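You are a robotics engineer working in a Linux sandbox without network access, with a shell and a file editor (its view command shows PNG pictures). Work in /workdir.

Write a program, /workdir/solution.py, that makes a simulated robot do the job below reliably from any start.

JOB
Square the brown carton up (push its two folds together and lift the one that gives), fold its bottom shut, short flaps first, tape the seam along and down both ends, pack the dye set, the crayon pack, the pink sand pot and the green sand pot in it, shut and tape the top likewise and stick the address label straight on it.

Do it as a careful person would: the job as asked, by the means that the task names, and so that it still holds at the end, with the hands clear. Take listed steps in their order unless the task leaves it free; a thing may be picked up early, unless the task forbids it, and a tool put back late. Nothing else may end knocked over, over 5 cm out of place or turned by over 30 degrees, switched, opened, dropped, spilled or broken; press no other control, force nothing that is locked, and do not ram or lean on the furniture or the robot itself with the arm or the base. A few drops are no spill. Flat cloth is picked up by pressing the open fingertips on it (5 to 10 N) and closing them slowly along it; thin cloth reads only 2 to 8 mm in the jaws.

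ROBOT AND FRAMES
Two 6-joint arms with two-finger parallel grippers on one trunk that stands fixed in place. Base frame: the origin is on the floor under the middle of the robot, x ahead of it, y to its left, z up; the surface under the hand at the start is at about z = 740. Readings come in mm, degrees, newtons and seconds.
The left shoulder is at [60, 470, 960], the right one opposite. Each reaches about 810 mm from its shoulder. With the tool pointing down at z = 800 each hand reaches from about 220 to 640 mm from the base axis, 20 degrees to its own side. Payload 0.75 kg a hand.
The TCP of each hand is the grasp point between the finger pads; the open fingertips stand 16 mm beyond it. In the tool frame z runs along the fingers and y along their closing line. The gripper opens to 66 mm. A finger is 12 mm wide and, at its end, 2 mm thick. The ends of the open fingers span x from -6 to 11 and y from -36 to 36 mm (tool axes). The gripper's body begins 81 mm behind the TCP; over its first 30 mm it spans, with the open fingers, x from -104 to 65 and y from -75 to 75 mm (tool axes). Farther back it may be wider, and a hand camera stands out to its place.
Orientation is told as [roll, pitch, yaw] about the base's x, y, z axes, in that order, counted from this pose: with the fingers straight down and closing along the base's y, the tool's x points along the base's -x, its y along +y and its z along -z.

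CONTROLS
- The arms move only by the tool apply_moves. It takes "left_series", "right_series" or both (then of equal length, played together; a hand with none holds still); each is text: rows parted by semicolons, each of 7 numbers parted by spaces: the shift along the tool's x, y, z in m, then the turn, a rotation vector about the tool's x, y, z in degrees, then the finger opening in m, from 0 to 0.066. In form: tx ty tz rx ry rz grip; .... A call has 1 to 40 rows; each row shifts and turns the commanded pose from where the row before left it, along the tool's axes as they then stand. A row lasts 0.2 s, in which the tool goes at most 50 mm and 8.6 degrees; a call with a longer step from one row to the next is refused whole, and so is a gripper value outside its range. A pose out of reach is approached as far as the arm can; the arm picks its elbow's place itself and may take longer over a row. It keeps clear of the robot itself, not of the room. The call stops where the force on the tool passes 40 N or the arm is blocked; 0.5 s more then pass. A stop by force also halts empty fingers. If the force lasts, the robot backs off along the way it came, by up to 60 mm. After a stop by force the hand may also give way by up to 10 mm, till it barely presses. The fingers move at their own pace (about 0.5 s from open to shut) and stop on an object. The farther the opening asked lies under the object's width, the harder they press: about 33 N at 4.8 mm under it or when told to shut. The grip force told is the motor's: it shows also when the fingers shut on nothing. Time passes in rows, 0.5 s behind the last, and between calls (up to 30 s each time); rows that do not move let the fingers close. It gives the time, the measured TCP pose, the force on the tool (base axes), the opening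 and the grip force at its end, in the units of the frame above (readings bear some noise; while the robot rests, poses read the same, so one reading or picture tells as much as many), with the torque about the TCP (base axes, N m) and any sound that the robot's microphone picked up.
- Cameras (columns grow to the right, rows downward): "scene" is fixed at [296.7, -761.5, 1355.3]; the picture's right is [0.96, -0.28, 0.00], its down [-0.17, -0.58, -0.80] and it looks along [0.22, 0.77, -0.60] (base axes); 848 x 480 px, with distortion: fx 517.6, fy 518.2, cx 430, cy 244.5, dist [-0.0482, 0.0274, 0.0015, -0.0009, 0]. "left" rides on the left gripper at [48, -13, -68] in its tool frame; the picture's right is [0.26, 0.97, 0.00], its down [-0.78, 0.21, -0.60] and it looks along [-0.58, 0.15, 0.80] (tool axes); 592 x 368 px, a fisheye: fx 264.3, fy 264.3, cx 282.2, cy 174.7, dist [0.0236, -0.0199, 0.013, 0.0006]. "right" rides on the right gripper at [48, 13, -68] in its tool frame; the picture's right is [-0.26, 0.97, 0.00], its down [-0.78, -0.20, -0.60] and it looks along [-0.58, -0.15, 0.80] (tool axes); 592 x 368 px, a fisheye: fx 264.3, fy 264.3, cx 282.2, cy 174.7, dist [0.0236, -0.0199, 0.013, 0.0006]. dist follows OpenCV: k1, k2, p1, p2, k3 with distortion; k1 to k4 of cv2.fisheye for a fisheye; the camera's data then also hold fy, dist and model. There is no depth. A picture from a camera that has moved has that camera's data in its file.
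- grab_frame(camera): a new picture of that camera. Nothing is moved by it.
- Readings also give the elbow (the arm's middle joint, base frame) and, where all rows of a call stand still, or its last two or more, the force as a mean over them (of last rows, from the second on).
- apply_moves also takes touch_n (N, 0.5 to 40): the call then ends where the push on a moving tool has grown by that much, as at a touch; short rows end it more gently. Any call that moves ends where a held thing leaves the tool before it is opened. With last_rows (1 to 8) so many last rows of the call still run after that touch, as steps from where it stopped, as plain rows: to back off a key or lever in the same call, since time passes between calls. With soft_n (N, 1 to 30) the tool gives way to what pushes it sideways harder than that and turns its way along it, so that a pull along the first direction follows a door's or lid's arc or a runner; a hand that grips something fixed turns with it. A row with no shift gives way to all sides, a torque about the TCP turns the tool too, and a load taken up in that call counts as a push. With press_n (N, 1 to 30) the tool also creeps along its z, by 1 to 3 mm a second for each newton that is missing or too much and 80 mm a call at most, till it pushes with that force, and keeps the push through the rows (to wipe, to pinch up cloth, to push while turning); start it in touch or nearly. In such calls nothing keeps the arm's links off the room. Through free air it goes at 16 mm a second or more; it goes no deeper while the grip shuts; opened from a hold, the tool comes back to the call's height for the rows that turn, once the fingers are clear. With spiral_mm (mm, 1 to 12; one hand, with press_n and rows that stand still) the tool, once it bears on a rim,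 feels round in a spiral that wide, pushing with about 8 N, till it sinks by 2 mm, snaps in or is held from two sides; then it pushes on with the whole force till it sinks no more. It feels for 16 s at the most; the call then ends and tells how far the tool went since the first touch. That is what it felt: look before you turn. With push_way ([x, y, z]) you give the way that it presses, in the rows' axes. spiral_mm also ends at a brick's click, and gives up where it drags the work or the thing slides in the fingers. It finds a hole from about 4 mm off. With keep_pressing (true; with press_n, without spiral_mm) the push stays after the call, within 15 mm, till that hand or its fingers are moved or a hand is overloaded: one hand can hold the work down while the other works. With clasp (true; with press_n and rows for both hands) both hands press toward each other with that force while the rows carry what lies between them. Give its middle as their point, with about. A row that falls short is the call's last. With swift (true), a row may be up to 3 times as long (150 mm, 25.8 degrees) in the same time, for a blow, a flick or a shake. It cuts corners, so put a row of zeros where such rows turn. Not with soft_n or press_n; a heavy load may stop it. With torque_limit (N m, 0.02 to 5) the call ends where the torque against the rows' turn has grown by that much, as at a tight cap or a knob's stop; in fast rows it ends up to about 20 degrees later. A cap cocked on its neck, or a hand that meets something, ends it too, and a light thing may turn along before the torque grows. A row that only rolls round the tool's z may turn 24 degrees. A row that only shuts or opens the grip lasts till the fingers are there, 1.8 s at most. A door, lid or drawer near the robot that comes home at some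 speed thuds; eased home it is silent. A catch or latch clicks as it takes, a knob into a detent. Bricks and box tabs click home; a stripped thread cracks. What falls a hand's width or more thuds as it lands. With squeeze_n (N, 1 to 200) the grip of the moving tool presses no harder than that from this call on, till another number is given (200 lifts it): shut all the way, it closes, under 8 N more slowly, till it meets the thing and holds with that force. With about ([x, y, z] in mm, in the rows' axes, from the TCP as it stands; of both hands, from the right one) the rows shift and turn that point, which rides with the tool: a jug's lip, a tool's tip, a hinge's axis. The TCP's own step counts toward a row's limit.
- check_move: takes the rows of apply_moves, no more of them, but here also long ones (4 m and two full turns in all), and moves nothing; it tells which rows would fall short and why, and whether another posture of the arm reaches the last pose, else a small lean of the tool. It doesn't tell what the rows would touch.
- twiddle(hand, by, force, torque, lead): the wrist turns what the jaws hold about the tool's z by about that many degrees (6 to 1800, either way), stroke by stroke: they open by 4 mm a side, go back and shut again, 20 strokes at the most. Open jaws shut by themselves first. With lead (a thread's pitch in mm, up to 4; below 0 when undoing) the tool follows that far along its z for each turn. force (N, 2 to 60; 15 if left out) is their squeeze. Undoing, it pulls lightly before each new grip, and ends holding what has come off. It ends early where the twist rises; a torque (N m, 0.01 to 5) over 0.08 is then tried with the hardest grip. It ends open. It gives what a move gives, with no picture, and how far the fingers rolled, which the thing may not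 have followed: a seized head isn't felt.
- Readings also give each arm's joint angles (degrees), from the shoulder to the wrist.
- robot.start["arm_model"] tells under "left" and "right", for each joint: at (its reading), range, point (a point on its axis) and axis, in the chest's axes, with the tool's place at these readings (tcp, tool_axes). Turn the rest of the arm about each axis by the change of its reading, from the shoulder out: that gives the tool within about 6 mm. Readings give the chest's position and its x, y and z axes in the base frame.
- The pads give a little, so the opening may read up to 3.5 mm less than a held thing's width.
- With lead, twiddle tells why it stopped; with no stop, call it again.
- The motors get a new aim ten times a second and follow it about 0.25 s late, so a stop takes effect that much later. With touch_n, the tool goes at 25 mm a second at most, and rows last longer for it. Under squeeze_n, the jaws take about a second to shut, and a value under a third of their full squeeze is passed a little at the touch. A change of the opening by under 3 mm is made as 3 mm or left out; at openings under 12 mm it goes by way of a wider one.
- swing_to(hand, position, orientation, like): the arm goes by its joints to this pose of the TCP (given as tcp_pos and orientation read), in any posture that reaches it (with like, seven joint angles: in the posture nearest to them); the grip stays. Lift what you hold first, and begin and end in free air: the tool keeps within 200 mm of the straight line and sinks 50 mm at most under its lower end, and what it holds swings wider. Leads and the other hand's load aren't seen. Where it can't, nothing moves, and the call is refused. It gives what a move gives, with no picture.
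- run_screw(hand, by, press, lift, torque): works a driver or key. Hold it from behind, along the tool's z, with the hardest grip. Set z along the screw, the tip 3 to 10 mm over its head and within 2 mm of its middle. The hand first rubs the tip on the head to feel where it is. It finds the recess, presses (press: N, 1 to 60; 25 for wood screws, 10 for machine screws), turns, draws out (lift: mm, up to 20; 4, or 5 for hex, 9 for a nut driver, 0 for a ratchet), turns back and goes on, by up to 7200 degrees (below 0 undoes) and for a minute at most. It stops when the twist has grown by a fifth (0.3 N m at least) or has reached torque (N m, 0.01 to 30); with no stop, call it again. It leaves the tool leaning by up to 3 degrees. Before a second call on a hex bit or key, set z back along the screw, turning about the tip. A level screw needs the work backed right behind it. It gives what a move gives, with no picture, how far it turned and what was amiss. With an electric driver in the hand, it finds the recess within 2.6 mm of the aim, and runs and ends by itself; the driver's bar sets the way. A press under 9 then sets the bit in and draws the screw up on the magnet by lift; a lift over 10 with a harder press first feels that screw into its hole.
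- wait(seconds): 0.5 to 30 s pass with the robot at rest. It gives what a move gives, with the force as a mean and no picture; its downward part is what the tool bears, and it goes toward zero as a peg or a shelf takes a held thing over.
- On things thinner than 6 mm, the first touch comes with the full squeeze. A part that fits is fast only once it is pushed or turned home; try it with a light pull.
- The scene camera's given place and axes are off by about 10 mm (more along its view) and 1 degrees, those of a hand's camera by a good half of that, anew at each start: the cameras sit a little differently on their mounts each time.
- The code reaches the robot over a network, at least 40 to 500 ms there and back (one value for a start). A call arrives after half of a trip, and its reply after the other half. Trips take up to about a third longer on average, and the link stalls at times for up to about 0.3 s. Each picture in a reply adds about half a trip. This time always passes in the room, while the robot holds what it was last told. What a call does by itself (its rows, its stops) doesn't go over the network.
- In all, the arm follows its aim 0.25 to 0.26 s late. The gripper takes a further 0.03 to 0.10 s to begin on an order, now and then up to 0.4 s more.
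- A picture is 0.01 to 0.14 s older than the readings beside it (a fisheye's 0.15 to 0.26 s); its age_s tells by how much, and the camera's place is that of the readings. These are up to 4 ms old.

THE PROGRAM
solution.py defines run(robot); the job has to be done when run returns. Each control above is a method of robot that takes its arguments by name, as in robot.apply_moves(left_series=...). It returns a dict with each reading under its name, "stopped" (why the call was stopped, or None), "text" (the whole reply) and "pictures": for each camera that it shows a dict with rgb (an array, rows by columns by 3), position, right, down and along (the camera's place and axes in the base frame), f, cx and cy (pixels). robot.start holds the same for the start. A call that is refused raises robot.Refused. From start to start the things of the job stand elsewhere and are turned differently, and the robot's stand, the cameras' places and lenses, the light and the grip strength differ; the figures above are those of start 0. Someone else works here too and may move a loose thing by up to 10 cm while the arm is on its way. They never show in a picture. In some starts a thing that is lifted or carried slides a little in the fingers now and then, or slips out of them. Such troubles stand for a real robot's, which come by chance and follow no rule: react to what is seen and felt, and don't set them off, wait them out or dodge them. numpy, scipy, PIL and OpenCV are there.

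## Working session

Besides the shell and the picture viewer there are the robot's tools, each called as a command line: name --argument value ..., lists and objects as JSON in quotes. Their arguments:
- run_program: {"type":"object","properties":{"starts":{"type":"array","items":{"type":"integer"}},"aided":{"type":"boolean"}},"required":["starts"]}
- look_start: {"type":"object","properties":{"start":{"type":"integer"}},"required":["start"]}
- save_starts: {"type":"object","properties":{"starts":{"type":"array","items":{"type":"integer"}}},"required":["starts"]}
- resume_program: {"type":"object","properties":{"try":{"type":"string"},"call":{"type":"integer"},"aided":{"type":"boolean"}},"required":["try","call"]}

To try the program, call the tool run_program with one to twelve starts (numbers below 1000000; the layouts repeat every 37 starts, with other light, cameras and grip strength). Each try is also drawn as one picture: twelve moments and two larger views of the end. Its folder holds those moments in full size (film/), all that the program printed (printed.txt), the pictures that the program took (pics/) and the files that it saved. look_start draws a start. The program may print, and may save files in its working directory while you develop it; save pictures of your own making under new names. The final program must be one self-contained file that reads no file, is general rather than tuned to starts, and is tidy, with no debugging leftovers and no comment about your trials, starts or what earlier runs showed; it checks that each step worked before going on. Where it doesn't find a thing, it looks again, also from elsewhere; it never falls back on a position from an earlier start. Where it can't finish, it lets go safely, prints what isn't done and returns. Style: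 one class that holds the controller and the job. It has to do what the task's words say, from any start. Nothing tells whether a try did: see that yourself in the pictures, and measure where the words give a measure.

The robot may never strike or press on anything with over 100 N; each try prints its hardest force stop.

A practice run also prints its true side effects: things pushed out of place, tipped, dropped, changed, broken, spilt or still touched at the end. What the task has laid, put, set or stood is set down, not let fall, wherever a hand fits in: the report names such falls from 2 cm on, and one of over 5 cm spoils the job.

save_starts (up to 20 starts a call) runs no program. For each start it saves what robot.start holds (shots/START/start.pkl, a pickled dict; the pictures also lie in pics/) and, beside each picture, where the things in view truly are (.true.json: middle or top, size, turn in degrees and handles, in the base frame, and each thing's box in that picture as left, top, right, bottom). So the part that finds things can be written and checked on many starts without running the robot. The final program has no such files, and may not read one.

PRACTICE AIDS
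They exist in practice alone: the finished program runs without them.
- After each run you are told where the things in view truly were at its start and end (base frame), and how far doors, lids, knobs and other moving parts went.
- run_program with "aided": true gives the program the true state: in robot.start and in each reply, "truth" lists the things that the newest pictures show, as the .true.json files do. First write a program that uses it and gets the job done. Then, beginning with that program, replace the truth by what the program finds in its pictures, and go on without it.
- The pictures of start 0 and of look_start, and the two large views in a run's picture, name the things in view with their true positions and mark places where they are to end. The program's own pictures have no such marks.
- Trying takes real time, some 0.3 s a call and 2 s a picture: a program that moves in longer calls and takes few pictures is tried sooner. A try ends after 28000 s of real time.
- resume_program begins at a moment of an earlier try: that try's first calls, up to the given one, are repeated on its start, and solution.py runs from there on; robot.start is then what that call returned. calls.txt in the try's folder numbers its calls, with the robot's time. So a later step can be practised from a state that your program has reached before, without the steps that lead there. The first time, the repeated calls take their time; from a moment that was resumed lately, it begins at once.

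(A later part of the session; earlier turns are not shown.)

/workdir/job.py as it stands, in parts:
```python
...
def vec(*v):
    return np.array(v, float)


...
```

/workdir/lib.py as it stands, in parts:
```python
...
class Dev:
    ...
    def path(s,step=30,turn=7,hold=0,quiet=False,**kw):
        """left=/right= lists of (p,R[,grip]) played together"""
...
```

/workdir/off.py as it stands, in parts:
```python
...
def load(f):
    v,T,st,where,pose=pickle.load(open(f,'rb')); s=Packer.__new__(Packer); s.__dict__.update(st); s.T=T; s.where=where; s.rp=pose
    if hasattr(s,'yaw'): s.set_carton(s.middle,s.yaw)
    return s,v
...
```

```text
truly, at the start (base frame, mm): dye set middle [240.0, 12.0, 756.0], turned -170.0 degrees; brown carton inside top [343.0, -195.0, 818.0], turned -84.0 degrees; crayon pack middle [598.0, -34.0, 751.0], turned 175.0 degrees; sand pot middle [388.0, 21.0, 759.0], turned -91.0 degrees; sand pot middle [307.0, 101.0, 759.0], turned 125.0 degrees; address label middle [548.0, 116.0, 815.0], turned -108.0 degrees; brown carton front bottom flap middle [299.0, -200.0, 742.0], turned to 0.0 degrees (shut 90.0, open 0.0); brown carton left bottom flap middle [299.0, -164.0, 748.0], turned to 0.0 degrees (shut 90.0, open 0.0); brown carton left wall middle [381.0, -156.0, 748.0], turned to 2.0 degrees (shut 90.0, open 0.0); brown carton back bottom flap middle [315.0, -349.0, 751.0], turned to 0.0 degrees (shut 90.0, open 0.0); brown carton back wall middle [401.0, -340.0, 751.0], turned to 178.0 degrees (shut 90.0, open 0.0); brown carton left top flap middle [463.0, -147.0, 748.0], turned to 0.0 degrees (shut 90.0, open 0.0); brown carton front top flap middle [471.0, -182.0, 742.0], turned to 0.0 degrees (shut 90.0, open 0.0);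 brown carton right bottom flap middle [322.0, -383.0, 744.0], turned to -0.0 degrees (shut 90.0, open 0.0); brown carton right wall middle [404.0, -375.0, 744.0], turned to 2.0 degrees (shut 90.0, open 0.0); brown carton back top flap middle [487.0, -331.0, 751.0], turned to 0.0 degrees (shut 90.0, open 0.0)
truly, at the end (base frame, mm): brown carton middle [417.0, -113.0, 742.0], turned -84.0 degrees; dye set middle [521.0, 331.0, 756.0], turned 163.0 degrees; brown carton inside top [375.0, -117.0, 818.0], turned -84.0 degrees; crayon pack middle [641.0, 273.0, 751.0], turned -19.0 degrees; sand pot middle [443.0, 251.0, 759.0], turned -73.0 degrees; sand pot middle [362.0, 333.0, 759.0], turned -90.0 degrees; address label middle [548.0, 116.0, 815.0], turned -108.0 degrees; label feeder middle [573.0, 108.0, 777.0], turned -108.0 degrees; brown carton back top flap middle [519.0, -252.0, 751.0], turned to 0.0 degrees (shut 90.0, open 0.0); brown carton back wall middle [433.0, -262.0, 751.0], turned to 178.0 degrees (shut 90.0, open 0.0); brown carton right top flap middle [519.0, -287.0, 744.0], turned to 0.0 degrees (shut 90.0, open 0.0); brown carton right wall middle [437.0, -297.0, 744.0], turned to 2.0 degrees (shut 90.0, open 0.0); brown carton back bottom flap middle [347.0, -271.0, 751.0], turned to 0.4 degrees (shut 90.0, open 0.0); leaflet middle [746.0, -335.0, 873.0], turned -71.0 degrees; brown carton front top flap middle [502.0, -103.0, 742.0], turned to 0.0 degrees (shut 90.0, open 0.0); brown carton right bottom flap middle [355.0, -305.0, 744.0], turned to 0.0 degrees (shut 90.0, open 0.0)
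truly, parts that move: brown carton front bottom flap turns from 90 (shut) to 0 (open) degrees: 0 at the start, 0 to 0 on the way, 0 at the end; brown carton left bottom flap turns from 90 (shut) to 0 (open) degrees: 0 at the start, 0 to 0 on the way, 0 at the end; brown carton left wall turns from 90 (shut) to 0 (open) degrees: 2 at the start, 2 to 2 on the way, 2 at the end; brown carton back bottom flap turns from 90 (shut) to 0 (open) degrees: 0 at the start, 0 to 0.4 on the way, 0.4 at the end; brown carton back wall turns from 90 (shut) to 0 (open) degrees: 178 at the start, 178 to 178 on the way, 178 at the end; brown carton left top flap turns from 90 (shut) to 0 (open) degrees: 0 at the start, 0 to 0 on the way, 0 at the end; brown carton front top flap turns from 90 (shut) to 0 (open) degrees: 0 at the start, 0 to 0 on the way, 0 at the end; brown carton right bottom flap turns from 90 (shut) to 0 (open) degrees: -0 at the start, -0 to -0 on the way, 0 at the end

start 17: the program ran to its end; ended at 892 s after 375 calls; force stops 0; side effects: party carton back bottom is still touched; party carton front bottom is still touched; picture: runs/083_start17/film.png
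truly, at the start (base frame, mm): brown carton middle [371.0, -139.0, 742.0], turned -82.0 degrees; dye set middle [325.0, 73.0, 756.0], turned -79.0 degrees; brown carton inside top [329.0, -145.0, 818.0], turned -82.0 degrees; crayon pack middle [455.0, 64.0, 751.0], turned -84.0 degrees; sand pot middle [365.0, 223.0, 759.0], turned 62.0 degrees; sand pot middle [585.0, -106.0, 759.0], turned 117.0 degrees; address label middle [517.0, 253.0, 815.0], turned -114.0 degrees; label feeder middle [541.0, 242.0, 777.0], turned -114.0 degrees; brown carton back wall middle [391.0, -288.0, 751.0], turned to 178.0 degrees (shut 90.0, open 0.0); brown carton back bottom flap middle [305.0, -299.0, 751.0], turned to 0.0 degrees (shut 90.0, open 0.0); brown carton left wall middle [367.0, -105.0, 748.0], turned to 2.0 degrees (shut 90.0, open 0.0); brown carton front bottom flap middle [286.0, -151.0, 742.0], turned to 0.0 degrees (shut 90.0, open 0.0); brown carton left bottom flap middle [285.0, -115.0, 748.0], turned to 0.0 degrees (shut 90.0, open 0.0); brown carton back top flap middle [476.0, -277.0, 751.0], turned to 0.0 degrees (shut 90.0, open 0.0); brown carton front top flap middle [457.0, -128.0, 742.0], turned to 0.0 degrees (shut 90.0, open 0.0); brown carton left top flap middle [448.0, -94.0, 748.0], turned to 0.0 degrees (shut 90.0, open 0.0)
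truly, at the end (base frame, mm): brown carton middle [462.0, -10.0, 864.0], turned 103.0 degrees; dye set middle [530.0, 384.0, 756.0], turned -9.0 degrees; brown carton inside top [387.0, -26.0, 906.0], turned 103.0 degrees; crayon pack middle [407.0, 364.0, 751.0], turned -56.0 degrees; sand pot middle [325.0, 323.0, 759.0], turned -157.0 degrees; sand pot middle [288.0, 404.0, 759.0], turned -59.0 degrees; address label middle [517.0, 253.0, 815.0], turned -114.0 degrees; brown carton right bottom flap middle [369.0, 49.0, 905.0], turned to 94.2 degrees (shut 90.0, open 0.0); brown carton right wall middle [362.0, 86.0, 864.0], turned to 87.5 degrees (shut 90.0, open 0.0); brown carton back bottom flap middle [348.0, -28.0, 912.0], turned to 90.4 degrees (shut 90.0, open 0.0); brown carton front bottom flap middle [425.0, -18.0, 912.0], turned to 90.4 degrees (shut 90.0, open 0.0); brown carton back wall middle [311.0, -37.0, 864.0], turned to 92.5 degrees (shut 90.0, open 0.0); brown carton right top flap middle [363.0, 86.0, 781.0], turned to 0.9 degrees (shut 90.0, open 0.0); brown carton left bottom flap middle [404.0, -95.0, 906.0], turned to 93.9 degrees (shut 90.0, open 0.0); brown carton back top flap middle [310.0, -37.0, 778.0], turned to -1.9 degrees (shut 90.0, open 0.0); brown carton left wall middle [411.0, -132.0, 864.0], turned to 87.5 degrees (shut 90.0, open 0.0)
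truly, parts that move: brown carton back wall turns from 90 (shut) to 0 (open) degrees: 178 at the start, 77.3 to 178 on the way, 92.5 at the end; brown carton back bottom flap turns from 90 (shut) to 0 (open) degrees: 0 at the start, -9.5 to 90.5 on the way, 90.4 at the end; brown carton left wall turns from 90 (shut) to 0 (open) degrees: 2 at the start, 2 to 102.7 on the way, 87.5 at the end; brown carton front bottom flap turns from 90 (shut) to 0 (open) degrees: 0 at the start, -1.5 to 90.5 on the way, 90.4 at the end; brown carton left bottom flap turns from 90 (shut) to 0 (open) degrees: 0 at the start, 0 to 155.1 on the way, 93.9 at the end; brown carton back top flap turns from 90 (shut) to 0 (open) degrees: 0 at the start, -2.2 to 4.2 on the way, -1.9 at the end; brown carton front top flap turns from 90 (shut) to 0 (open) degrees: 0 at the start, -0.3 to 4 on the way, 3.8 at the end; brown carton left top flap turns from 90 (shut) to 0 (open) degrees: 0 at the start, -1.8 to 0 on the way, -1.2 at the end

start 20: the program ran to its end; ended at 428 s after 210 calls; force stops 1, the hardest at 40 N; side effects: party carton front bottom is still touched; party carton front top is still touched; picture: runs/083_start20/film.png
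truly, at the start (base frame, mm): dye set middle [302.0, 92.0, 756.0], turned -81.0 degrees; brown carton inside top [441.0, -98.0, 818.0], turned -96.0 degrees; crayon pack middle [464.0, 285.0, 751.0], turned -110.0 degrees; sand pot middle [290.0, 293.0, 759.0], turned -57.0 degrees; sand pot middle [435.0, 80.0, 759.0], turned -111.0 degrees; address label middle [621.0, 102.0, 815.0], turned -56.0 degrees; brown carton left bottom flap middle [405.0, -60.0, 748.0], turned to 0.0 degrees (shut 90.0, open 0.0); brown carton front bottom flap middle [397.0, -94.0, 742.0], turned to 0.0 degrees (shut 90.0, open 0.0); brown carton back bottom flap middle [383.0, -243.0, 751.0], turned to 0.0 degrees (shut 90.0, open 0.0); brown carton left wall middle [487.0, -68.0, 748.0], turned to 2.0 degrees (shut 90.0, open 0.0); brown carton right bottom flap middle [383.0, -279.0, 744.0], turned to -0.0 degrees (shut 90.0, open 0.0); brown carton back wall middle [469.0, -252.0, 751.0], turned to 178.0 degrees (shut 90.0, open 0.0); brown carton left top flap middle [569.0, -76.0, 748.0], turned to 0.0 degrees (shut 90.0, open 0.0); brown carton right wall middle [465.0, -287.0, 744.0], turned to 2.0 degrees (shut 90.0, open 0.0); brown carton front top flap middle [569.0, -111.0, 742.0], turned to 0.0 degrees (shut 90.0, open 0.0); brown carton back top flap middle [555.0, -260.0, 751.0], turned to 0.0 degrees (shut 90.0, open 0.0)
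truly, at the end (base frame, mm): brown carton middle [268.0, -331.0, 902.0], turned -46.0 degrees; dye set middle [540.0, 385.0, 756.0], turned -11.0 degrees; brown carton inside top [329.0, -275.0, 931.0], turned -46.0 degrees; crayon pack middle [464.0, 285.0, 751.0], turned -110.0 degrees; sand pot middle [377.0, 346.0, 759.0], turned -72.0 degrees; address label middle [621.0, 102.0, 815.0], turned -56.0 degrees; brown carton front bottom flap middle [287.0, -319.0, 985.0], turned to 12.5 degrees (shut 90.0, open 0.0); brown carton right bottom flap middle [383.0, -329.0, 926.0], turned to 93.5 degrees (shut 90.0, open 0.0); brown carton back bottom flap middle [371.0, -245.0, 951.0], turned to 52.5 degrees (shut 90.0, open 0.0); brown carton left wall middle [247.0, -200.0, 895.0], turned to 87.4 degrees (shut 90.0, open 0.0); brown carton front top flap middle [255.0, -337.0, 817.0], turned to 1.0 degrees (shut 90.0, open 0.0); brown carton right wall middle [402.0, -361.0, 882.0], turned to 87.4 degrees (shut 90.0, open 0.0); brown carton back wall middle [381.0, -230.0, 876.0], turned to 92.6 degrees (shut 90.0, open 0.0); brown carton left top flap middle [234.0, -206.0, 814.0], turned to 0.1 degrees (shut 90.0, open 0.0); brown carton right top flap middle [388.0, -367.0, 801.0], turned to 1.1 degrees (shut 90.0, open 0.0); brown carton back top flap middle [367.0, -236.0, 791.0], turned to 0.7 degrees (shut 90.0, open 0.0)
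truly, parts that move: brown carton left bottom flap turns from 90 (shut) to 0 (open) degrees: 0 at the start, 0 to 152.2 on the way, 91.9 at the end; brown carton front bottom flap turns from 90 (shut) to 0 (open) degrees: 0 at the start, -2 to 26 on the way, 12.5 at the end; brown carton back bottom flap turns from 90 (shut) to 0 (open) degrees: 0 at the start, -10.2 to 90.5 on the way, 52.5 at the end; brown carton left wall turns from 90 (shut) to 0 (open) degrees: 2 at the start, 2 to 103.6 on the way, 87.4 at the end; brown carton right bottom flap turns from 90 (shut) to 0 (open) degrees: -0 at the start, -0 to 154.9 on the way, 93.5 at the end; brown carton back wall turns from 90 (shut) to 0 (open) degrees: 178 at the start, 76.4 to 178 on the way, 92.6 at the end; brown carton left top flap turns from 90 (shut) to 0 (open) degrees: 0 at the start, -1.3 to 0.1 on the way, 0.1 at the end; brown carton right wall turns from 90 (shut) to 0 (open) degrees: 2 at the start, 2 to 103.6 on the way, 87.4 at the end

start 26: the program ran to its end; ended at 1207 s after 565 calls; force stops 0; side effects: none; picture: runs/083_start26/film.png
truly, at the start (base frame, mm): brown carton middle [460.0, -268.0, 742.0], turned -63.0 degrees; dye set middle [360.0, -22.0, 756.0], turned 2.0 degrees; brown carton inside top [423.0, -287.0, 818.0], turned -63.0 degrees; crayon pack middle [501.0, 34.0, 751.0], turned 17.0 degrees; sand pot middle [555.0, 203.0, 759.0], turned -53.0 degrees; sand pot middle [604.0, 60.0, 759.0], turned 122.0 degrees; address label middle [648.0, -97.0, 815.0], turned -81.0 degrees; brown carton front bottom flap middle [383.0, -307.0, 742.0], turned to 0.0 degrees (shut 90.0, open 0.0); brown carton back bottom flap middle [450.0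, -441.0, 751.0], turned to 0.0 degrees (shut 90.0, open 0.0); brown carton left bottom flap middle [371.0, -274.0, 748.0], turned to 0.0 degrees (shut 90.0, open 0.0); brown carton back wall middle [528.0, -402.0, 751.0], turned to 178.0 degrees (shut 90.0, open 0.0); brown carton left wall middle [445.0, -237.0, 748.0], turned to 2.0 degrees (shut 90.0, open 0.0); brown carton front top flap middle [538.0, -230.0, 742.0], turned to 0.0 degrees (shut 90.0, open 0.0); brown carton back top flap middle [605.0, -364.0, 751.0], turned to 0.0 degrees (shut 90.0, open 0.0); brown carton left top flap middle [518.0, -200.0, 748.0], turned to 0.0 degrees (shut 90.0, open 0.0); red tape gun middle [494.0, -646.0, 769.0], turned 10.0 degrees
truly, at the end (base frame, mm): brown carton middle [448.0, 8.0, 790.0], turned -81.0 degrees; address label middle [336.0, -12.0, 841.0], turned 10.0 degrees; brown carton right top flap middle [383.0, -81.0, 832.0], turned to 93.7 degrees (shut 90.0, open 0.0); brown carton right wall middle [390.0, -118.0, 790.0], turned to 87.4 degrees (shut 90.0, open 0.0); brown carton left wall middle [354.0, 102.0, 790.0], turned to 87.4 degrees (shut 90.0, open 0.0); brown carton left top flap middle [362.0, 65.0, 834.0], turned to 90.7 degrees (shut 90.0, open 0.0); brown carton back top flap middle [335.0, -17.0, 838.0], turned to 90.4 degrees (shut 90.0, open 0.0); brown carton front top flap middle [410.0, 1.0, 838.0], turned to 90.3 degrees (shut 90.0, open 0.0); brown carton back wall middle [297.0, -23.0, 790.0], turned to 92.6 degrees (shut 90.0, open 0.0); red tape gun middle [486.0, -644.0, 769.0], turned 11.0 degrees; label feeder middle [672.0, -93.0, 777.0], turned -80.0 degrees
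truly, parts that move: brown carton front bottom flap turns from 90 (shut) to 0 (open) degrees: 0 at the start, -1.5 to 90.5 on the way, 90 at the end; brown carton back bottom flap turns from 90 (shut) to 0 (open) degrees: 0 at the start, -8.4 to 90.5 on the way, 90 at the end; brown carton left bottom flap turns from 90 (shut) to 0 (open) degrees: 0 at the start, 0 to 153.1 on the way, 89.7 at the end; brown carton back wall turns from 90 (shut) to 0 (open) degrees: 178 at the start, 76.5 to 178 on the way, 92.6 at the end; brown carton left wall turns from 90 (shut) to 0 (open) degrees: 2 at the start, 2 to 103.5 on the way, 87.4 at the end; brown carton front top flap turns from 90 (shut) to 0 (open) degrees: 0 at the start, -1.2 to 90.4 on the way, 90.3 at the end; brown carton back top flap turns from 90 (shut) to 0 (open) degrees: 0 at the start, -0.7 to 90.4 on the way, 90.4 at the end; brown carton left top flap turns from 90 (shut) to 0 (open) degrees: 0 at the start, -1.9 to 147.4 on the way, 90.7 at the end

start 33: the program ran to its end; ended at 1169 s after 545 calls; force stops 0; side effects: none; picture: runs/083_start33/film.png
truly, at the start (base frame, mm): brown carton middle [499.0, -232.0, 742.0], turned -55.0 degrees; dye set middle [408.0, 227.0, 756.0], turned -45.0 degrees; brown carton inside top [464.0, -256.0, 818.0], turned -55.0 degrees; crayon pack middle [326.0, 100.0, 751.0], turned 170.0 degrees; sand pot middle [399.0, -10.0, 759.0], turned -175.0 degrees; sand pot middle [479.0, 62.0, 759.0], turned 98.0 degrees; address label middle [599.0, -11.0, 815.0], turned -61.0 degrees; brown carton left bottom flap middle [411.0, -250.0, 748.0], turned to 0.0 degrees (shut 90.0, open 0.0); brown carton front bottom flap middle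 [428.0, -281.0, 742.0], turned to 0.0 degrees (shut 90.0, open 0.0); brown carton left wall middle [478.0, -203.0, 748.0], turned to 2.0 degrees (shut 90.0, open 0.0); brown carton left top flap middle [546.0, -156.0, 748.0], turned to 0.0 degrees (shut 90.0, open 0.0); brown carton back bottom flap middle [513.0, -404.0, 751.0], turned to 0.0 degrees (shut 90.0, open 0.0); brown carton front top flap middle [569.0, -182.0, 742.0], turned to 0.0 degrees (shut 90.0, open 0.0); brown carton back wall middle [584.0, -355.0, 751.0], turned to 178.0 degrees (shut 90.0, open 0.0); label feeder middle [622.0, 2.0, 777.0], turned -61.0 degrees; brown carton back top flap middle [655.0, -306.0, 751.0], turned to 0.0 degrees (shut 90.0, open 0.0)
truly, at the end (base frame, mm): brown carton middle [439.0, 5.0, 790.0], turned -78.0 degrees; address label middle [335.0, -19.0, 840.0], turned 10.0 degrees; brown carton right wall middle [386.0, -124.0, 790.0], turned to 87.4 degrees (shut 90.0, open 0.0); brown carton right top flap middle [377.0, -87.0, 832.0], turned to 93.8 degrees (shut 90.0, open 0.0); brown carton left wall middle [341.0, 96.0, 790.0], turned to 87.4 degrees (shut 90.0, open 0.0); brown carton left top flap middle [351.0, 59.0, 834.0], turned to 90.2 degrees (shut 90.0, open 0.0); brown carton back top flap middle [327.0, -25.0, 838.0], turned to 90.3 degrees (shut 90.0, open 0.0); brown carton right bottom flap middle [377.0, -86.0, 745.0], turned to 89.7 degrees (shut 90.0, open 0.0); brown carton front top flap middle [401.0, -3.0, 838.0], turned to 90.3 degrees (shut 90.0, open 0.0); brown carton back wall middle [289.0, -33.0, 790.0], turned to 92.6 degrees (shut 90.0, open 0.0); red tape gun middle [448.0, -645.0, 769.0], turned 10.0 degrees
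truly, parts that move: brown carton left bottom flap turns from 90 (shut) to 0 (open) degrees: 0 at the start, 0 to 150.9 on the way, 89.7 at the end; brown carton front bottom flap turns from 90 (shut) to 0 (open) degrees: 0 at the start, -1.5 to 90.4 on the way, 90 at the end; brown carton left wall turns from 90 (shut) to 0 (open) degrees: 2 at the start, 2 to 103.8 on the way, 87.4 at the end; brown carton left top flap turns from 90 (shut) to 0 (open) degrees: 0 at the start, -1.8 to 147.5 on the way, 90.2 at the end; brown carton back bottom flap turns from 90 (shut) to 0 (open) degrees: 0 at the start, -11.7 to 90.4 on the way, 90 at the end; brown carton front top flap turns from 90 (shut) to 0 (open) degrees: 0 at the start, -0.1 to 90.4 on the way, 90.3 at the end; brown carton back wall turns from 90 (shut) to 0 (open) degrees: 178 at the start, 76.2 to 178 on the way, 92.6 at the end; brown carton back top flap turns from 90 (shut) to 0 (open) degrees: 0 at the start, -1.2 to 90.4 on the way, 90.3 at the end

start 34: the program ran to its end; ended at 1086 s after 529 calls; force stops 0; side effects: none; picture: runs/083_start34/film.png
truly, at the start (base frame, mm): brown carton middle [383.0, -157.0, 742.0], turned -78.0 degrees; dye set middle [457.0, 221.0, 756.0], turned 116.0 degrees; brown carton inside top [342.0, -166.0, 818.0], turned -78.0 degrees; crayon pack middle [548.0, 27.0, 751.0], turned -100.0 degrees; sand pot middle [390.0, 346.0, 759.0], turned -125.0 degrees; sand pot middle [417.0, 100.0, 759.0], turned -96.0 degrees; address label middle [660.0, 109.0, 815.0], turned -106.0 degrees; brown carton left wall middle [376.0, -123.0, 748.0], turned to 2.0 degrees (shut 90.0, open 0.0); brown carton left top flap middle [457.0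, -106.0, 748.0], turned to 0.0 degrees (shut 90.0, open 0.0); brown carton front top flap middle [468.0, -140.0, 742.0], turned to 0.0 degrees (shut 90.0, open 0.0); brown carton left bottom flap middle [296.0, -139.0, 748.0], turned to 0.0 degrees (shut 90.0, open 0.0); brown carton front bottom flap middle [299.0, -174.0, 742.0], turned to 0.0 degrees (shut 90.0, open 0.0); brown carton back wall middle [413.0, -304.0, 751.0], turned to 178.0 degrees (shut 90.0, open 0.0); brown carton back top flap middle [498.0, -287.0, 751.0], turned to 0.0 degrees (shut 90.0, open 0.0); brown carton back bottom flap middle [329.0, -321.0, 751.0], turned to 0.0 degrees (shut 90.0, open 0.0); brown carton right wall middle [421.0, -339.0, 744.0], turned to 2.0 degrees (shut 90.0, open 0.0)
truly, at the end (base frame, mm): brown carton middle [451.0, 13.0, 790.0], turned -76.0 degrees; address label middle [347.0, -24.0, 840.0], turned -164.0 degrees; brown carton right top flap middle [394.0, -81.0, 832.0], turned to 93.7 degrees (shut 90.0, open 0.0); brown carton right wall middle [404.0, -118.0, 790.0], turned to 87.4 degrees (shut 90.0, open 0.0); brown carton left wall middle [349.0, 99.0, 790.0], turned to 87.4 degrees (shut 90.0, open 0.0); brown carton left top flap middle [360.0, 63.0, 831.0], turned to 94.4 degrees (shut 90.0, open 0.0); red tape gun middle [495.0, -544.0, 769.0], turned 10.0 degrees; brown carton back top flap middle [340.0, -22.0, 838.0], turned to 90.4 degrees (shut 90.0, open 0.0); brown carton right bottom flap middle [394.0, -81.0, 745.0], turned to 89.7 degrees (shut 90.0, open 0.0); brown carton front top flap middle [414.0, 3.0, 838.0], turned to 90.4 degrees (shut 90.0, open 0.0); brown carton back wall middle [303.0, -31.0, 790.0], turned to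 92.6 degrees (shut 90.0, open 0.0); label feeder middle [685.0, 102.0, 777.0], turned -106.0 degrees
truly, parts that move: brown carton left wall turns from 90 (shut) to 0 (open) degrees: 2 at the start, 2 to 101.6 on the way, 87.4 at the end; brown carton left top flap turns from 90 (shut) to 0 (open) degrees: 0 at the start, -1.2 to 156.6 on the way, 94.4 at the end; brown carton front top flap turns from 90 (shut) to 0 (open) degrees: 0 at the start, 0 to 90.5 on the way, 90.4 at the end; brown carton left bottom flap turns from 90 (shut) to 0 (open) degrees: 0 at the start, 0 to 156.3 on the way, 89.7 at the end; brown carton front bottom flap turns from 90 (shut) to 0 (open) degrees: 0 at the start, -1.5 to 90.5 on the way, 90 at the end; brown carton back wall turns from 90 (shut) to 0 (open) degrees: 178 at the start, 78.4 to 178 on the way, 92.6 at the end; brown carton back top flap turns from 90 (shut) to 0 (open) degrees: 0 at the start, -1.3 to 90.4 on the way, 90.4 at the end; brown carton back bottom flap turns from 90 (shut) to 0 (open) degrees: 0 at the start, -12.4 to 90.5 on the way, 90 at the end
```

```bash
cd /workdir
for d in runs/083_start*; do n=${d##*start}; cp $d/lay.pkl lay/$n.pkl; done; ./sm 083 1 "TROUBLE|NOT SEEN|LABEL|FAIL" | cut -c1-200
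```

```text
== 083_start3
TROUBLE 218 right hand out of reach, approached as far as the arm can ['lay_strip:1082', 'tape_half:1046']
TROUBLE 275 stopped in row 8 (right hand): the held thing left the tool; the commanded pose is now the measured  ['put_gun:972']
TROUBLE 472 stopped in row 14 (left hand): the force on the tool passed its limit at 40 N (the readings are from ['lay_strip:1082', 'tape_half:1024']
   NOT SEEN tape gun -0.28
TROUBLE 510 stopped in row 11 (right hand): the force on the tool passed its limit at 46 N (the readings are fro ['lay_strip:1081', 'take_gun:946']
TROUBLE 528 stopped in row 10 (right hand): the force on the tool passed its limit at 59 N (the readings are fro ['lay_strip:1081', 'take_gun:946']
TROUBLE 547 stopped in row 11 (right hand): the force on the tool passed its limit at 46 N (the readings are fro ['lay_strip:1081', 'take_gun:946']
TROUBLE 565 stopped in row 10 (right hand): the force on the tool passed its limit at 62 N (the readings are fro ['lay_strip:1081', 'take_gun:946']
TROUBLE 587 stopped in row 9 (right hand): the force on the tool passed its limit at 40 N (the readings are from ['lay_strip:1081', 'take_gun:946']
FAIL RuntimeError('stopped in row 9 (right hand): the force on the tool passed its limit at 40 N (the readings are from after the stop); the commanded pose is now the mea
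FAIL RuntimeError('stopped in row 9 (right hand): the force on the tool passed its limit at 40 N (the readings are from after the stop); the commanded pose is now the measured one') ['job:3', 'go_on:8
== 083_start4
TROUBLE 206 the tape gun doesn't sit in the fingers ['tape_half:1027', 'check_gun:955']
TROUBLE 504 right hand out of reach, approached as far as the arm can ['lay_strip:1082', 'tape_half:1024']
   LABEL ON (array([  2. , -35.5,   0. ]), np.float32(0.8560057))
END call 619
== 083_start6
TROUBLE 201 the tape gun doesn't sit in the fingers ['tape_half:1027', 'check_gun:955']
TROUBLE 440 stopped in row 40 (left hand): the force on the tool passed its limit at 40 N (the readings are from ['lay_strip:1082', 'tape_half:1022']
   NOT SEEN tape gun -0.02
   NOT SEEN tape gun -0.26
TROUBLE 473 the tape gun isn't to be seen ['hover:704', 'search:695']
   NOT SEEN tape gun -0.05
   NOT SEEN tape gun -0.25
TROUBLE 498 the tape gun isn't to be seen ['hover:704', 'search:695']
   NOT SEEN tape gun -0.09
   NOT SEEN tape gun -0.28
TROUBLE 522 the tape gun isn't to be seen ['hover:704', 'search:695']
   NOT SEEN tape gun 0.05
   NOT SEEN tape gun -0.27
TROUBLE 547 the tape gun isn't to be seen ['hover:704', 'search:695']
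   NOT SEEN tape gun -0.16
   NOT SEEN tape gun -0.26
TROUBLE 572 the tape gun isn't to be seen ['hover:704', 'search:695']
FAIL RuntimeError("the tape gun isn't to be seen") ['job:3', 'go_on:89', '<lambda>:1480', 'tape:1088', 'persist:1355']
FAIL RuntimeError("the tape gun isn't to be seen") ['job:3', 'go_on:89', '<lambda>:1480', 'tape:1088', 'persist:1355']
== 083_start7
FAIL RuntimeError("the dye set isn't in the carton") ['job:3', 'go_on:89', 'fill:1471', 'pack:1228']
FAIL RuntimeError("the dye set isn't in the carton") ['job:3', 'go_on:89', 'fill:1471', 'pack:1228']
== 083_start9
TROUBLE 171 stopped in row 8 (right hand): the held thing left the tool; the commanded pose is now the measured  ['lay_strip:1081', 'take_gun:951']
TROUBLE 411 stopped in row 16 (left hand): the force on the tool passed its limit at 40 N (the readings are from ['lay_strip:1082', 'tape_half:1024']
TROUBLE 443 stopped in row 10 (right hand): the force on the tool passed its limit at 62 N (the readings are fro ['lay_strip:1081', 'take_gun:946']
TROUBLE 465 stopped in row 10 (right hand): the force on the tool passed its limit at 62 N (the readings are fro ['lay_strip:1081', 'take_gun:946']
TROUBLE 490 stopped in row 10 (right hand): the force on the tool passed its limit at 58 N (the readings are fro ['lay_strip:1081', 'take_gun:946']
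TROUBLE 511 stopped in row 10 (right hand): the force on the tool passed its limit at 57 N (the readings are fro ['lay_strip:1081', 'take_gun:946']
TROUBLE 529 stopped in row 10 (right hand): the force on the tool passed its limit at 52 N (the readings are fro ['lay_strip:1081', 'take_gun:946']
FAIL RuntimeError('stopped in row 10 (right hand): the force on the tool passed its limit at 52 N (the readings are from after the stop); the commanded pose is now the me
FAIL RuntimeError('stopped in row 10 (right hand): the force on the tool passed its limit at 52 N (the readings are from after the stop); the commanded pose is now the measured one') ['job:3', 'go_on:
== 083_start11
TROUBLE 489 right hand out of reach, approached as far as the arm can ['put_gun:971']
   LABEL ON (array([  1.5, -37. ,   0.2]), np.float32(0.85001564))
END call 538
== 083_start12
TROUBLE 51 stopped in row 5 (left hand): the held thing left the tool; the commanded pose is now the measured o ['carry:1169']
TROUBLE 71 stopped in row 5 (left hand): the held thing left the tool; the commanded pose is now the measured o ['carry:1169']
TROUBLE 154 the fingers aren't on the table beside the folds ['open_up:1448', 'square_up:774']
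TROUBLE 167 the carton isn't where and as it should be ['find_carton:104', 'find_carton:726']
TROUBLE 176 the fingers aren't on the table beside the folds ['open_up:1448', 'square_up:774']
TROUBLE 189 the carton isn't where and as it should be ['find_carton:104', 'find_carton:726']
TROUBLE 198 the fingers aren't on the table beside the folds ['open_up:1448', 'square_up:774']
TROUBLE 211 the carton isn't where and as it should be ['find_carton:104', 'find_carton:726']
TROUBLE 230 the fingers aren't on the table beside the folds ['open_up:1448', 'square_up:774']
TROUBLE 243 the carton isn't where and as it should be ['find_carton:104', 'find_carton:726']
TROUBLE 253 the fingers aren't on the table beside the folds ['open_up:1448', 'square_up:774']
TROUBLE 266 the carton isn't where and as it should be ['find_carton:104', 'find_carton:726']
FAIL RuntimeError("the carton doesn't stand") ['job:3', 'go_on:89', 'erect:1462']
FAIL RuntimeError("the carton doesn't stand") ['job:3', 'go_on:89', 'erect:1462']
== 083_start17
TROUBLE 204 stopped in row 9 (right hand): the held thing left the tool; the commanded pose is now the measured  ['lay_strip:1081', 'take_gun:951']
TROUBLE 285 stopped in row 18 (right hand): the held thing left the tool; the commanded pose is now the measured ['lay_strip:1082', 'tape_half:1024']
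   NOT SEEN tape gun -0.05
TROUBLE 317 the right hand can't reach [468.  68. 888.] ['route:363', 'arc:340']
TROUBLE 331 the right hand can't reach [468.  68. 888.] ['route:363', 'arc:340']
TROUBLE 344 the right hand can't reach [468.  68. 888.] ['route:363', 'arc:340']
TROUBLE 358 the right hand can't reach [468.  68. 888.] ['route:363', 'arc:340']
TROUBLE 373 the right hand can't reach [468.  68. 888.] ['route:363', 'arc:340']
FAIL RuntimeError("the right hand can't reach [468.  68. 888.]") ['job:3', 'go_on:89', '<lambda>:1479', 'tape:1091', 'persist:1355']
FAIL RuntimeError("the right hand can't reach [468.  68. 888.]") ['job:3', 'go_on:89', '<lambda>:1479', 'tape:1091', 'persist:1355']
== 083_start20
TROUBLE 112 the walls don't come square ['lock_square:871']
TROUBLE 176 stopped in row 6 (right hand): the force on the tool passed its limit at 40 N (the readings are from ['fold_long:906']
TROUBLE 195 a long flap isn't in the fingers ['fold_long:889', 'pinch:829']
TROUBLE 208 a long flap isn't in the fingers ['fold_long:889', 'pinch:829']
FAIL RuntimeError("a long flap isn't in the fingers") ['job:3', 'go_on:89', '<lambda>:1479', 'shut:931', 'persist:1355']
FAIL RuntimeError("a long flap isn't in the fingers") ['job:3', 'go_on:89', '<lambda>:1479', 'shut:931', 'persist:1355']
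== 083_start26
   NOT SEEN tape gun 0.09
   LABEL ON (array([  2., -39.,   1.]), np.float32(0.64061975))
END call 565
== 083_start33
   LABEL ON (array([  2.5, -32. ,   0. ]), np.float32(0.806089))
END call 545
== 083_start34
   LABEL ON (array([  3.5, -35. ,   2. ]), np.float32(0.8413547))
END call 529
```

```bash
cd /workdir && sed -n 1018,1030p job.py; ./lg2 083_start3 458 474 200; echo; ./lg2 083_start6 430 442 200; echo;  ./lg2 083_start9 398 412 200; echo; ./lg2 083_start17 276 287 200; echo; ./lg2 083_start4 496 506 200
```

```text
    def tape_half(self, rim):
        """Tapes the right end wall and the seam from there past its middle, while the left hand holds the carton."""
        at, pitch = self.gun_at, self.top_pitch(103, rim)
        self.fly(right=at(150, rim + 25, pitch), step=25, spin=5, hold=2)
        self.sight_gun()
        self.fly(right=at(205, rim + 45, 152), bend=-1, step=25, spin=5)
        self.check_gun()
        self.move(goal(push=3 * self.a - 16 * Z), [at(165, rim - 26, 158), at(138, rim - 30, 158)], step=14)
        self.check_gun()
        self.settle("right")
        self.dab(128, rim - 30, 158, -self.a)
        self.move(goal(push=-16 * Z), [at(150, rim - 25, 158), at(152, rim + 30, 150)], step=12)
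[458|936] hold_shut:912 l 332,183,961 e 2,-0,2 g66 F5  
[459|938] hold_shut:912 l 377,81,910 e 2,-1,3 g66 F7  
[460|940] hold_shut:913 l 375,84,904 e 0,2,-3 g66 F2  
[461|940] hold_shut:913 l 374,81,914 e -1,-1,6 g66 F3  
[462|942] hold_shut:913 l 376,82,904 e 1,1,-3 g66 F3  
[463|944] hold_shut:914 l 376,83,842 e 1,2,1 g65 F30   | 381,2,790 y95 t90 bbf90 btf90 fbf90 ftf90 lbf90 ltf91 lw87 rbf90 rtf93
[464|945] hover:701 r 330,-196,957 e 0,2,-1 g66 F1  
[465|949] hover:701 r 330,-685,886 e 0,1,-2 g66 F1  
   SEEN tape gun [ 448.5 -645.     9.5] err [-2.5 -4.  -0.5] 0.70
[467|952] take_gun:946 r 410,-668,748 e 0,1,-0 g46 F4  
[468|953] take_gun:948 r 410,-668,747 e 0,1,-1 g22 F3  
[469|956] take_gun:951 r 409,-670,915 e -1,-1,-3 g22 F9  roller 686,158,70 RO 185,-29,25 
[470|965] tape_half:1022 r 415,-221,1030 e 0,0,-1 g22 F7  roller 147,-5,22 RO 182,-34,20 
   LEVER [181.  -33.   20.5] 0.79  roller 146,-5,22 RO 183,-35,20
[472|968] tape_half:1024 r 424,-343,977 e -1,33,37 g0 F4 stopped in row 14 (left hand): the force on the tool passed its limit at 40 N (the readings are from after the stop); the commande roller 252,-
TROUBLE 472 stopped in row 14 (left hand): the force on the tool passed its limit at 40 N (the readings are from ['lay_strip:1082', 'tape_half:1024']
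[474|969] leave_gun:981 r 425,-344,978 e 1,-0,1 g47 F3  roller 272,-12,46 RO 118,17,29  | 381,2,790 y95 t90 bbf90 btf88 fbf90 ftf88 lbf90 ltf91 lw87 rbf90 rtf93

[430|1072] hold_shut:912 l 330,186,962 e 0,0,3 g66 F5  
[431|1075] hold_shut:912 l 375,82,909 e -0,0,2 g66 F6  
[432|1076] hold_shut:913 l 375,83,906 e 1,1,-1 g66 F2  
[433|1079] hold_shut:914 l 375,83,842 e -0,1,0 g65 F16   | 386,2,790 y100 t90 bbf90 btf90 fbf90 ftf90 lbf90 ltf91 lw87 rbf90 rtf94
[434|1080] hover:701 r 331,-194,956 e 1,0,-2 g66 F1  
[435|1084] hover:701 r 393,-582,888 e 2,-0,-0 g66 F3  
   SEEN tape gun [ 503.  -543.    10.5] err [ 9.   0.  -0.5] 0.72
[437|1088] take_gun:946 r 466,-565,746 e 1,2,-2 g46 F5  
[438|1090] take_gun:948 r 468,-567,746 e 3,0,-2 g22 F4  
[439|1093] take_gun:951 r 469,-567,917 e 4,0,-1 g22 F8  roller 605,155,74 RO 170,-32,22 
[440|1102] tape_half:1022 r 455,-231,1029 e 11,-15,-2 g26 F6 stopped in row 40 (left hand): the force on the tool passed its limit at 40 N (the readings are from after the stop); the commande roller 6
TROUBLE 440 stopped in row 40 (left hand): the force on the tool passed its limit at 40 N (the readings are from ['lay_strip:1082', 'tape_half:1022']
[442|1104] put_gun:971 r 454,-231,1029 e -1,-1,-1 g0 F3  roller 402,-98,-60 RO 194,232,115  | 386,3,790 y99 t90 bbf90 btf90 fbf90 ftf89 lbf90 ltf90 lw87 rbf90 rtf94

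[398|901] hold_shut:912 l 327,177,959 e -3,-2,1 g66 F5  
[399|904] hold_shut:912 l 368,71,911 e -2,-4,3 g66 F7  
[400|905] hold_shut:913 l 370,76,906 e -1,1,-1 g66 F2  
[401|907] hold_shut:914 l 370,78,843 e -0,4,1 g64 F27   | 372,-5,790 y97 t90 bbf90 btf90 fbf90 ftf90 lbf90 ltf91 lw87 rbf90 rtf94
[402|908] hover:701 r 327,-202,958 e -2,-1,-0 g66 F1  
[403|912] hover:701 r 336,-535,887 e -4,-1,-1 g66 F3  
   SEEN tape gun [ 446.  -499.     9.5] err [ 6.  -2.  -0.5] 0.67
[405|916] take_gun:946 r 406,-522,749 e -1,0,1 g46 F5  
[406|918] take_gun:948 r 407,-523,748 e -1,-1,0 g22 F5  
[407|921] take_gun:951 r 408,-524,919 e 0,-1,1 g22 F8  roller 537,152,73 RO 178,-27,20 
[408|930] tape_half:1022 r 424,-226,1029 e -2,0,-2 g22 F7  roller 147,-1,22 RO 182,-33,25 
[409|931] tape_half:1022 r 424,-226,1030 e -2,0,-1 g22 F6  roller 147,-1,22 RO 183,-32,25 
   LEVER [181. -33.  20.] 0.75  roller 147,-1,23 RO 182,-33,25
[411|936] tape_half:1024 r 444,-380,945 e 0,-0,5 g0 F1 stopped in row 16 (left hand): the force on the tool passed its limit at 40 N (the readings are from after the stop); the commande roller 163,-30
TROUBLE 411 stopped in row 16 (left hand): the force on the tool passed its limit at 40 N (the readings are from ['lay_strip:1082', 'tape_half:1024']

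[276|684] hover:701 r 329,-201,1034 e -1,-1,1 g66 F4  
[277|688] hover:701 r 338,-583,889 e -0,-1,1 g66 F3  
   SEEN tape gun [ 454. -547.    9.] err [6. 1. 0.] 0.69
[279|692] take_gun:946 r 414,-571,749 e -1,-1,1 g46 F3  
[280|694] take_gun:948 r 415,-572,749 e -1,-2,1 g22 F7  
[281|697] take_gun:951 r 415,-572,918 e 0,-1,0 g22 F9  roller 596,98,7 RO 176,-33,30 
[282|706] tape_half:1022 r 438,-231,1105 e -0,0,-0 g22 F9  roller 148,-17,26 RO 179,-32,34 
[283|708] tape_half:1022 r 438,-230,1106 e 1,0,1 g22 F7  roller 146,-16,27 RO 180,-35,34 
   LEVER [179.5 -33.   27.5] 0.77  roller 146,-15,28 RO 179,-35,33
[285|714] tape_half:1024 r 435,-358,1059 e -38,22,45 g0 F1 stopped in row 18 (right hand): the held thing left the tool; the commanded pose is now the measured one roller 146,-15,28 RO 226,-45,48 thud
TROUBLE 285 stopped in row 18 (right hand): the held thing left the tool; the commanded pose is now the measured ['lay_strip:1082', 'tape_half:1024']
[287|716] leave_gun:981 r 436,-360,1058 e 1,-1,-2 g46 F1  roller 222,-226,-134 RO 223,112,277 

[496|1067] hover:701 r 330,-633,893 e -2,-2,5 g66 F3  
   SEEN tape gun [ 439.  -598.     9.5] err [ 1.   1.  -0.5] 0.69
[498|1070] take_gun:946 r 395,-623,752 e -5,-1,4 g46 F4  
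[499|1071] take_gun:948 r 396,-624,752 e -4,-3,4 g22 F5  
[500|1074] take_gun:951 r 399,-622,921 e -2,-1,3 g22 F9  roller 600,132,61 RO 188,-33,10 
[501|1083] tape_half:1022 r 410,-289,1030 e -2,0,1 g22 F7  roller 158,7,24 RO 182,-30,8 
[502|1084] tape_half:1022 r 406,-271,1033 e -3,-0,2 g22 F6  roller 149,5,22 RO 184,-27,7 
   LEVER [181.  -33.   13.5] 0.78  roller 149,5,23 RO 183,-28,7
[504|1086] tape_half:1024 r 391,-308,1025 e -39,116,85 g22 F7  roller 159,2,27 RO 183,-28,9 
TROUBLE 504 right hand out of reach, approached as far as the arm can ['lay_strip:1082', 'tape_half:1024']
[506|1087] put_gun:971 r 390,-309,1028 e -1,-1,2 g22 F6  roller 158,6,31 RO 183,-30,6 
```

```bash
cd /workdir && cat > t.py <<'E'
import sys; sys.path.insert(0,'/workdir')
from dev import *
def show(run,a,b):
    S=pickle.load(open(f'runs/{run}/states.pkl','rb'))
    for n in range(a,b+1):
        if n not in S: print(n,'-'); continue
        s=pickle.loads(S[n]); r=s['reply']
        print(n,'%.0f'%r['time_s'],'L',vec(*r['left_tcp_pos']),vec(*r['left_wrist_force']),'Rg %.1f %.0f'%(r['right_grip_width'],r['right_grasp_force']),vec(*r['right_wrist_force']))
show('083_start3',462,474); show('083_start6',432,442); show('083_start9',400,412)
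E
python3 t.py; sed -n 470,475p runs/083_start3/calls.txt | cut -c1-600; ls runs/083_start3 | grep -v pkl
```

```text
462 942 L [374.5  92.1 916.2] [ 1.4 -1.2  1.7] Rg 65.9 0 [-1.8  0.   0.8]
463 944 L [373.   92.9 854.8] [-3.1  5.1 29. ] Rg 65.9 0 [-1.  -0.5  0.7]
464 945 L [373.   93.  854.8] [-3.1  4.4 27.2] Rg 65.9 0 [-0.7 -0.6  0. ]
465 949 L [373.   92.9 854.9] [-2.7  4.5 27. ] Rg 65.9 0 [-0.2  0.4  1.2]
466 949 L [373.   92.9 854.9] [-2.7  4.5 27. ] Rg 65.9 0 [-0.2  0.4  1.2]
467 952 L [373.   92.9 854.9] [-1.4  4.8 26.7] Rg 45.9 0 [-3.   1.5  2.4]
468 953 L [373.   92.9 854.9] [-2.   4.7 26.2] Rg 21.8 33 [-1.7  1.4  2.3]
469 956 L [372.9  93.  854.9] [-1.9  5.4 27.1] Rg 21.8 33 [ 0.9 -0.4 -9.1]
470 965 L [372.9  92.9 854.9] [-2.   4.6 26.8] Rg 21.8 33 [-3.2 -3.3 -4.6]
471 965 L [372.9  92.9 854.9] [-2.   4.6 26.8] Rg 21.8 33 [-3.2 -3.3 -4.6]
472 968 L [373.2  92.8 856.5] [0.5 0.4 6.3] Rg 0.0 25 [ 0.1 -0.2 -4.1]
473 968 L [373.2  92.8 856.5] [0.5 0.4 6.3] Rg 0.0 25 [ 0.1 -0.2 -4.1]
474 969 L [373.2  92.7 856.8] [-0.8  1.2  5.2] Rg 46.6 0 [-0.2 -1.9 -2.4]
432 1076 L [372.4  86.2 921.6] [-1.5  0.6  0.8] Rg 65.8 0 [-0.7  0.3  0.7]
433 1079 L [371.1  86.3 856.7] [ 0.  -0.4 16.4] Rg 65.8 0 [-0.2  0.8  1.4]
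434 1080 L [371.1  86.3 856.7] [ 0.   0.4 17.8] Rg 65.8 0 [-0.3  0.3  1.1]
435 1084 L [371.2  86.3 856.7] [ 0.5 -0.3 17.4] Rg 65.8 0 [-0.1 -0.9  2.4]
436 1084 L [371.2  86.3 856.7] [ 0.5 -0.3 17.4] Rg 65.8 0 [-0.1 -0.9  2.4]
437 1088 L [371.2  86.3 856.7] [-0.3 -0.4 19.1] Rg 45.9 0 [-3.4  2.1  2.6]
438 1090 L [371.2  86.3 856.7] [ 1.4 -1.3 17.3] Rg 21.9 33 [-2.7 -0.1  3.4]
439 1093 L [371.1  86.3 856.7] [ 1.3  1.4 18.7] Rg 21.8 33 [ 0.1 -0.4 -8.4]
440 1102 L [371.2  86.6 857.2] [-2.4  2.7  5.6] Rg 25.6 0 [ 5.   2.9 -0.3]
441 1102 L [371.2  86.6 857.2] [-2.4  2.7  5.6] Rg 25.6 0 [ 5.   2.9 -0.3]
442 1104 L [371.4  86.8 857.6] [-2.2  2.9  4.5] Rg 0.0 21 [ 1.6  1.2 -2.2]
400 905 L [365.9  88.2 923. ] [ 0.5 -0.4  1.5] Rg 65.9 0 [-0.2 -0.9  0.2]
401 907 L [366.8  90.9 859.5] [-2.5  2.8 27.1] Rg 65.9 0 [-0.2  0.7  0.8]
402 908 L [366.8  90.9 859.5] [-3.3  3.  25.9] Rg 65.9 0 [-0.2  0.5 -0.5]
403 912 L [366.8  90.9 859.5] [-2.1  3.2 25.7] Rg 65.9 0 [ 1.4 -0.1  2.6]
404 912 L [366.8  90.9 859.5] [-2.1  3.2 25.7] Rg 65.9 0 [ 1.4 -0.1  2.6]
405 916 L [366.8  90.9 859.5] [-2.1  2.6 25. ] Rg 45.9 0 [-3.   1.9  3.9]
406 918 L [366.8  90.9 859.5] [-2.2  2.6 23.9] Rg 21.9 22 [-3.7  0.2  3.7]
407 921 L [366.8  90.9 859.5] [-2.8  1.9 25.1] Rg 21.9 23 [ 0.3  0.1 -7.5]
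408 930 L [366.7  90.9 859.4] [-3.   1.9 23.8] Rg 21.9 23 [-3.8 -3.6 -4.1]
409 931 L [366.8  90.9 859.4] [-2.9  3.2 24.6] Rg 21.9 23 [-3.3 -2.3 -4.5]
410 931 L [366.8  90.9 859.4] [-2.9  3.2 24.6] Rg 21.9 23 [-3.3 -2.3 -4.5]
411 936 L [366.8  90.7 859.9] [-2.8  2.6  4.1] Rg 0.0 16 [-0.3  0.5  0.2]
412 936 L [366.8  90.7 859.9] [-2.8  2.6  4.1] Rg 0.0 16 [-0.3  0.5  0.2]
470 964.7 s apply_moves
471 964.8 s grab_frame
472 968.1 s apply_moves
473 968.1 s grab_frame
474 969.4 s apply_moves
475 978.0 s apply_moves
calls.txt
film
film.png
log.txt
pics
printed.txt
solution.py
```

```bash
cd /workdir && for x in "3 472" "6 440" "9 411" "17 285" "3 275" "9 171" "17 204" "4 205" "4 206" "6 200" "6 201"; do set -- $x; grep "^\[$2|" runs/083_start$1/log.txt | sed 's/the force on the tool passed its limit//; s/(the readings.*commande//; s/; the commanded pose is now the measured one//' | cut -c1-250; done; ls runs/083_start3/pics | grep scene | head -20; cat pm.py
```

```text
[472|968] tape_half:1024 r 424,-343,977 e -1,33,37 g0 F4 stopped in row 14 (left hand):  at 40 N  roller 252,-15,43 RO 134,6,31 thud | 381,3,790 y95 t90 bbf90 btf89 fbf90 ftf89 lbf90 ltf91 lw87 rbf90 rtf93
[440|1102] tape_half:1022 r 455,-231,1029 e 11,-15,-2 g26 F6 stopped in row 40 (left hand):  at 40 N  roller 603,166,82 RO 1,368,-155 thud | 386,3,790 y99 t90 bbf90 btf90 fbf90 ftf90 lbf90 ltf90 lw87 rbf90 rtf94
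[411|936] tape_half:1024 r 444,-380,945 e 0,-0,5 g0 F1 stopped in row 16 (left hand):  at 40 N  roller 163,-30,-8 RO 245,5,58 
[285|714] tape_half:1024 r 435,-358,1059 e -38,22,45 g0 F1 stopped in row 18 (right hand): the held thing left the tool roller 146,-15,28 RO 226,-45,48 thud | 376,-14,864 y102 t90 bbf90 fbf90 ftf4 lbf94 lw87 rbf95
[275|554] put_gun:972 r 409,-670,795 e 3,3,4 g0 F1 stopped in row 8 (right hand): the held thing left the tool roller 764,93,-145 RO 138,-114,-30 
[171|374] take_gun:951 r 417,-521,837 e 3,1,-81 g0 F3 stopped in row 8 (right hand): the held thing left the tool roller 552,129,-145 RO 163,-46,-50  | 374,-6,864 y-82 t90 bbf89 fbf89 lbf92 lw87 rbf94
[204|505] take_gun:951 r 414,-571,851 e 2,-1,-67 g0 F2 stopped in row 9 (right hand): the held thing left the tool roller 627,53,-145 RO 165,-54,-63  | 375,2,864 y-76 t90 bbf89 fbf89 lbf94 lw87 rbf95
[205|424] tape_half:1024 r 396,-423,1014 e -2,-0,0 g22 F7  roller 202,-5,41 RO 179,-28,3 
[206|426] tape_half:1026 l 341,34,915 e -1,2,-1 g65 F25 r 396,-372,923 e 4,-11,3 g27 F6  roller 116,-61,-145 RO 248,56,74  | 357,-52,864 y-83 t90 bbf90 fbf90 lbf93 lw87 rbf94
[200|486] tape_half:1024 r 461,-379,1012 e 1,-1,-2 g22 F6  roller 204,5,43 RO 179,-30,28 
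[201|489] tape_half:1026 l 367,74,915 e -2,1,-0 g65 F20 r 454,-322,918 e 3,-5,-3 g27 F4  roller 124,-45,-139 RO 237,52,80 
000_scene.json
000_scene.png
259_scene.json
259_scene.png
320_scene.json
320_scene.png
527_scene.json
527_scene.png
566_scene.json
566_scene.png
584_scene.json
584_scene.png
603_scene.json
603_scene.png
621_scene.json
621_scene.png
643_scene.json
643_scene.png
644_scene.json
644_scene.png
"""pm.py dir cols scale [x0,y0,x1,y1] [glob]: montage of saved hand pictures"""
import sys,glob,pickle,cv2,numpy as np,os
sys.path.insert(0,'/workdir')
F=[f for d in sys.argv[1].split('+') for f in sorted(glob.glob('runs/'+d+'.pkl'))]; c=int(sys.argv[2]); sc=float(sys.argv[3]); I=[]
for f in F:
    im=pickle.load(open(f,'rb'))[0]['rgb'][...,::-1]
    if len(sys.argv)>4: x0,y0,x1,y1=map(int,sys.argv[4].split(',')); im=im[y0:y1,x0:x1]
    im=cv2.resize(im,None,fx=sc,fy=sc,interpolation=cv2.INTER_AREA); cv2.putText(im,f.split('start')[1][:-4],(3,12),0,.4,(0,255,255)); I.append(im)
I+=[I[0]*0]*(-len(I)%c); cv2.imwrite('v/a.png',np.vstack([np.hstack(I[k:k+c]) for k in range(0,len(I),c)]))
```

```bash
cd /workdir && cat > sc.py <<'E'
"""sc.py cols scale x0,y0,x1,y1 RUN_startN:k ...: montage of the k-th scene pictures"""
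import sys,glob,cv2,numpy as np
c=int(sys.argv[1]); sc=float(sys.argv[2]); x0,y0,x1,y1=map(int,sys.argv[3].split(',')); I=[]
for a in sys.argv[4:]:
    r,k=a.split(':'); f=sorted(glob.glob(f'runs/{r}/pics/*_scene.png'))[int(k)]
    im=cv2.resize(cv2.imread(f)[y0:y1,x0:x1],None,fx=sc,fy=sc,interpolation=cv2.INTER_AREA if sc<1 else cv2.INTER_CUBIC); cv2.putText(im,a[4:],(3,12),0,.45,(0,255,255)); I.append(im)
I+=[I[0]*0]*(-len(I)%c); cv2.imwrite('v/a.png',np.vstack([np.hstack(I[k:k+c]) for k in range(0,len(I),c)]))
E
python3 sc.py 3 1 180,80,700,480 083_start3:3 083_start3:4 083_start9:3 083_start6:2 083_start6:3 083_start17:3 083_start4:1 083_start6:1 083_start17:2
```

```text
(no output)
```

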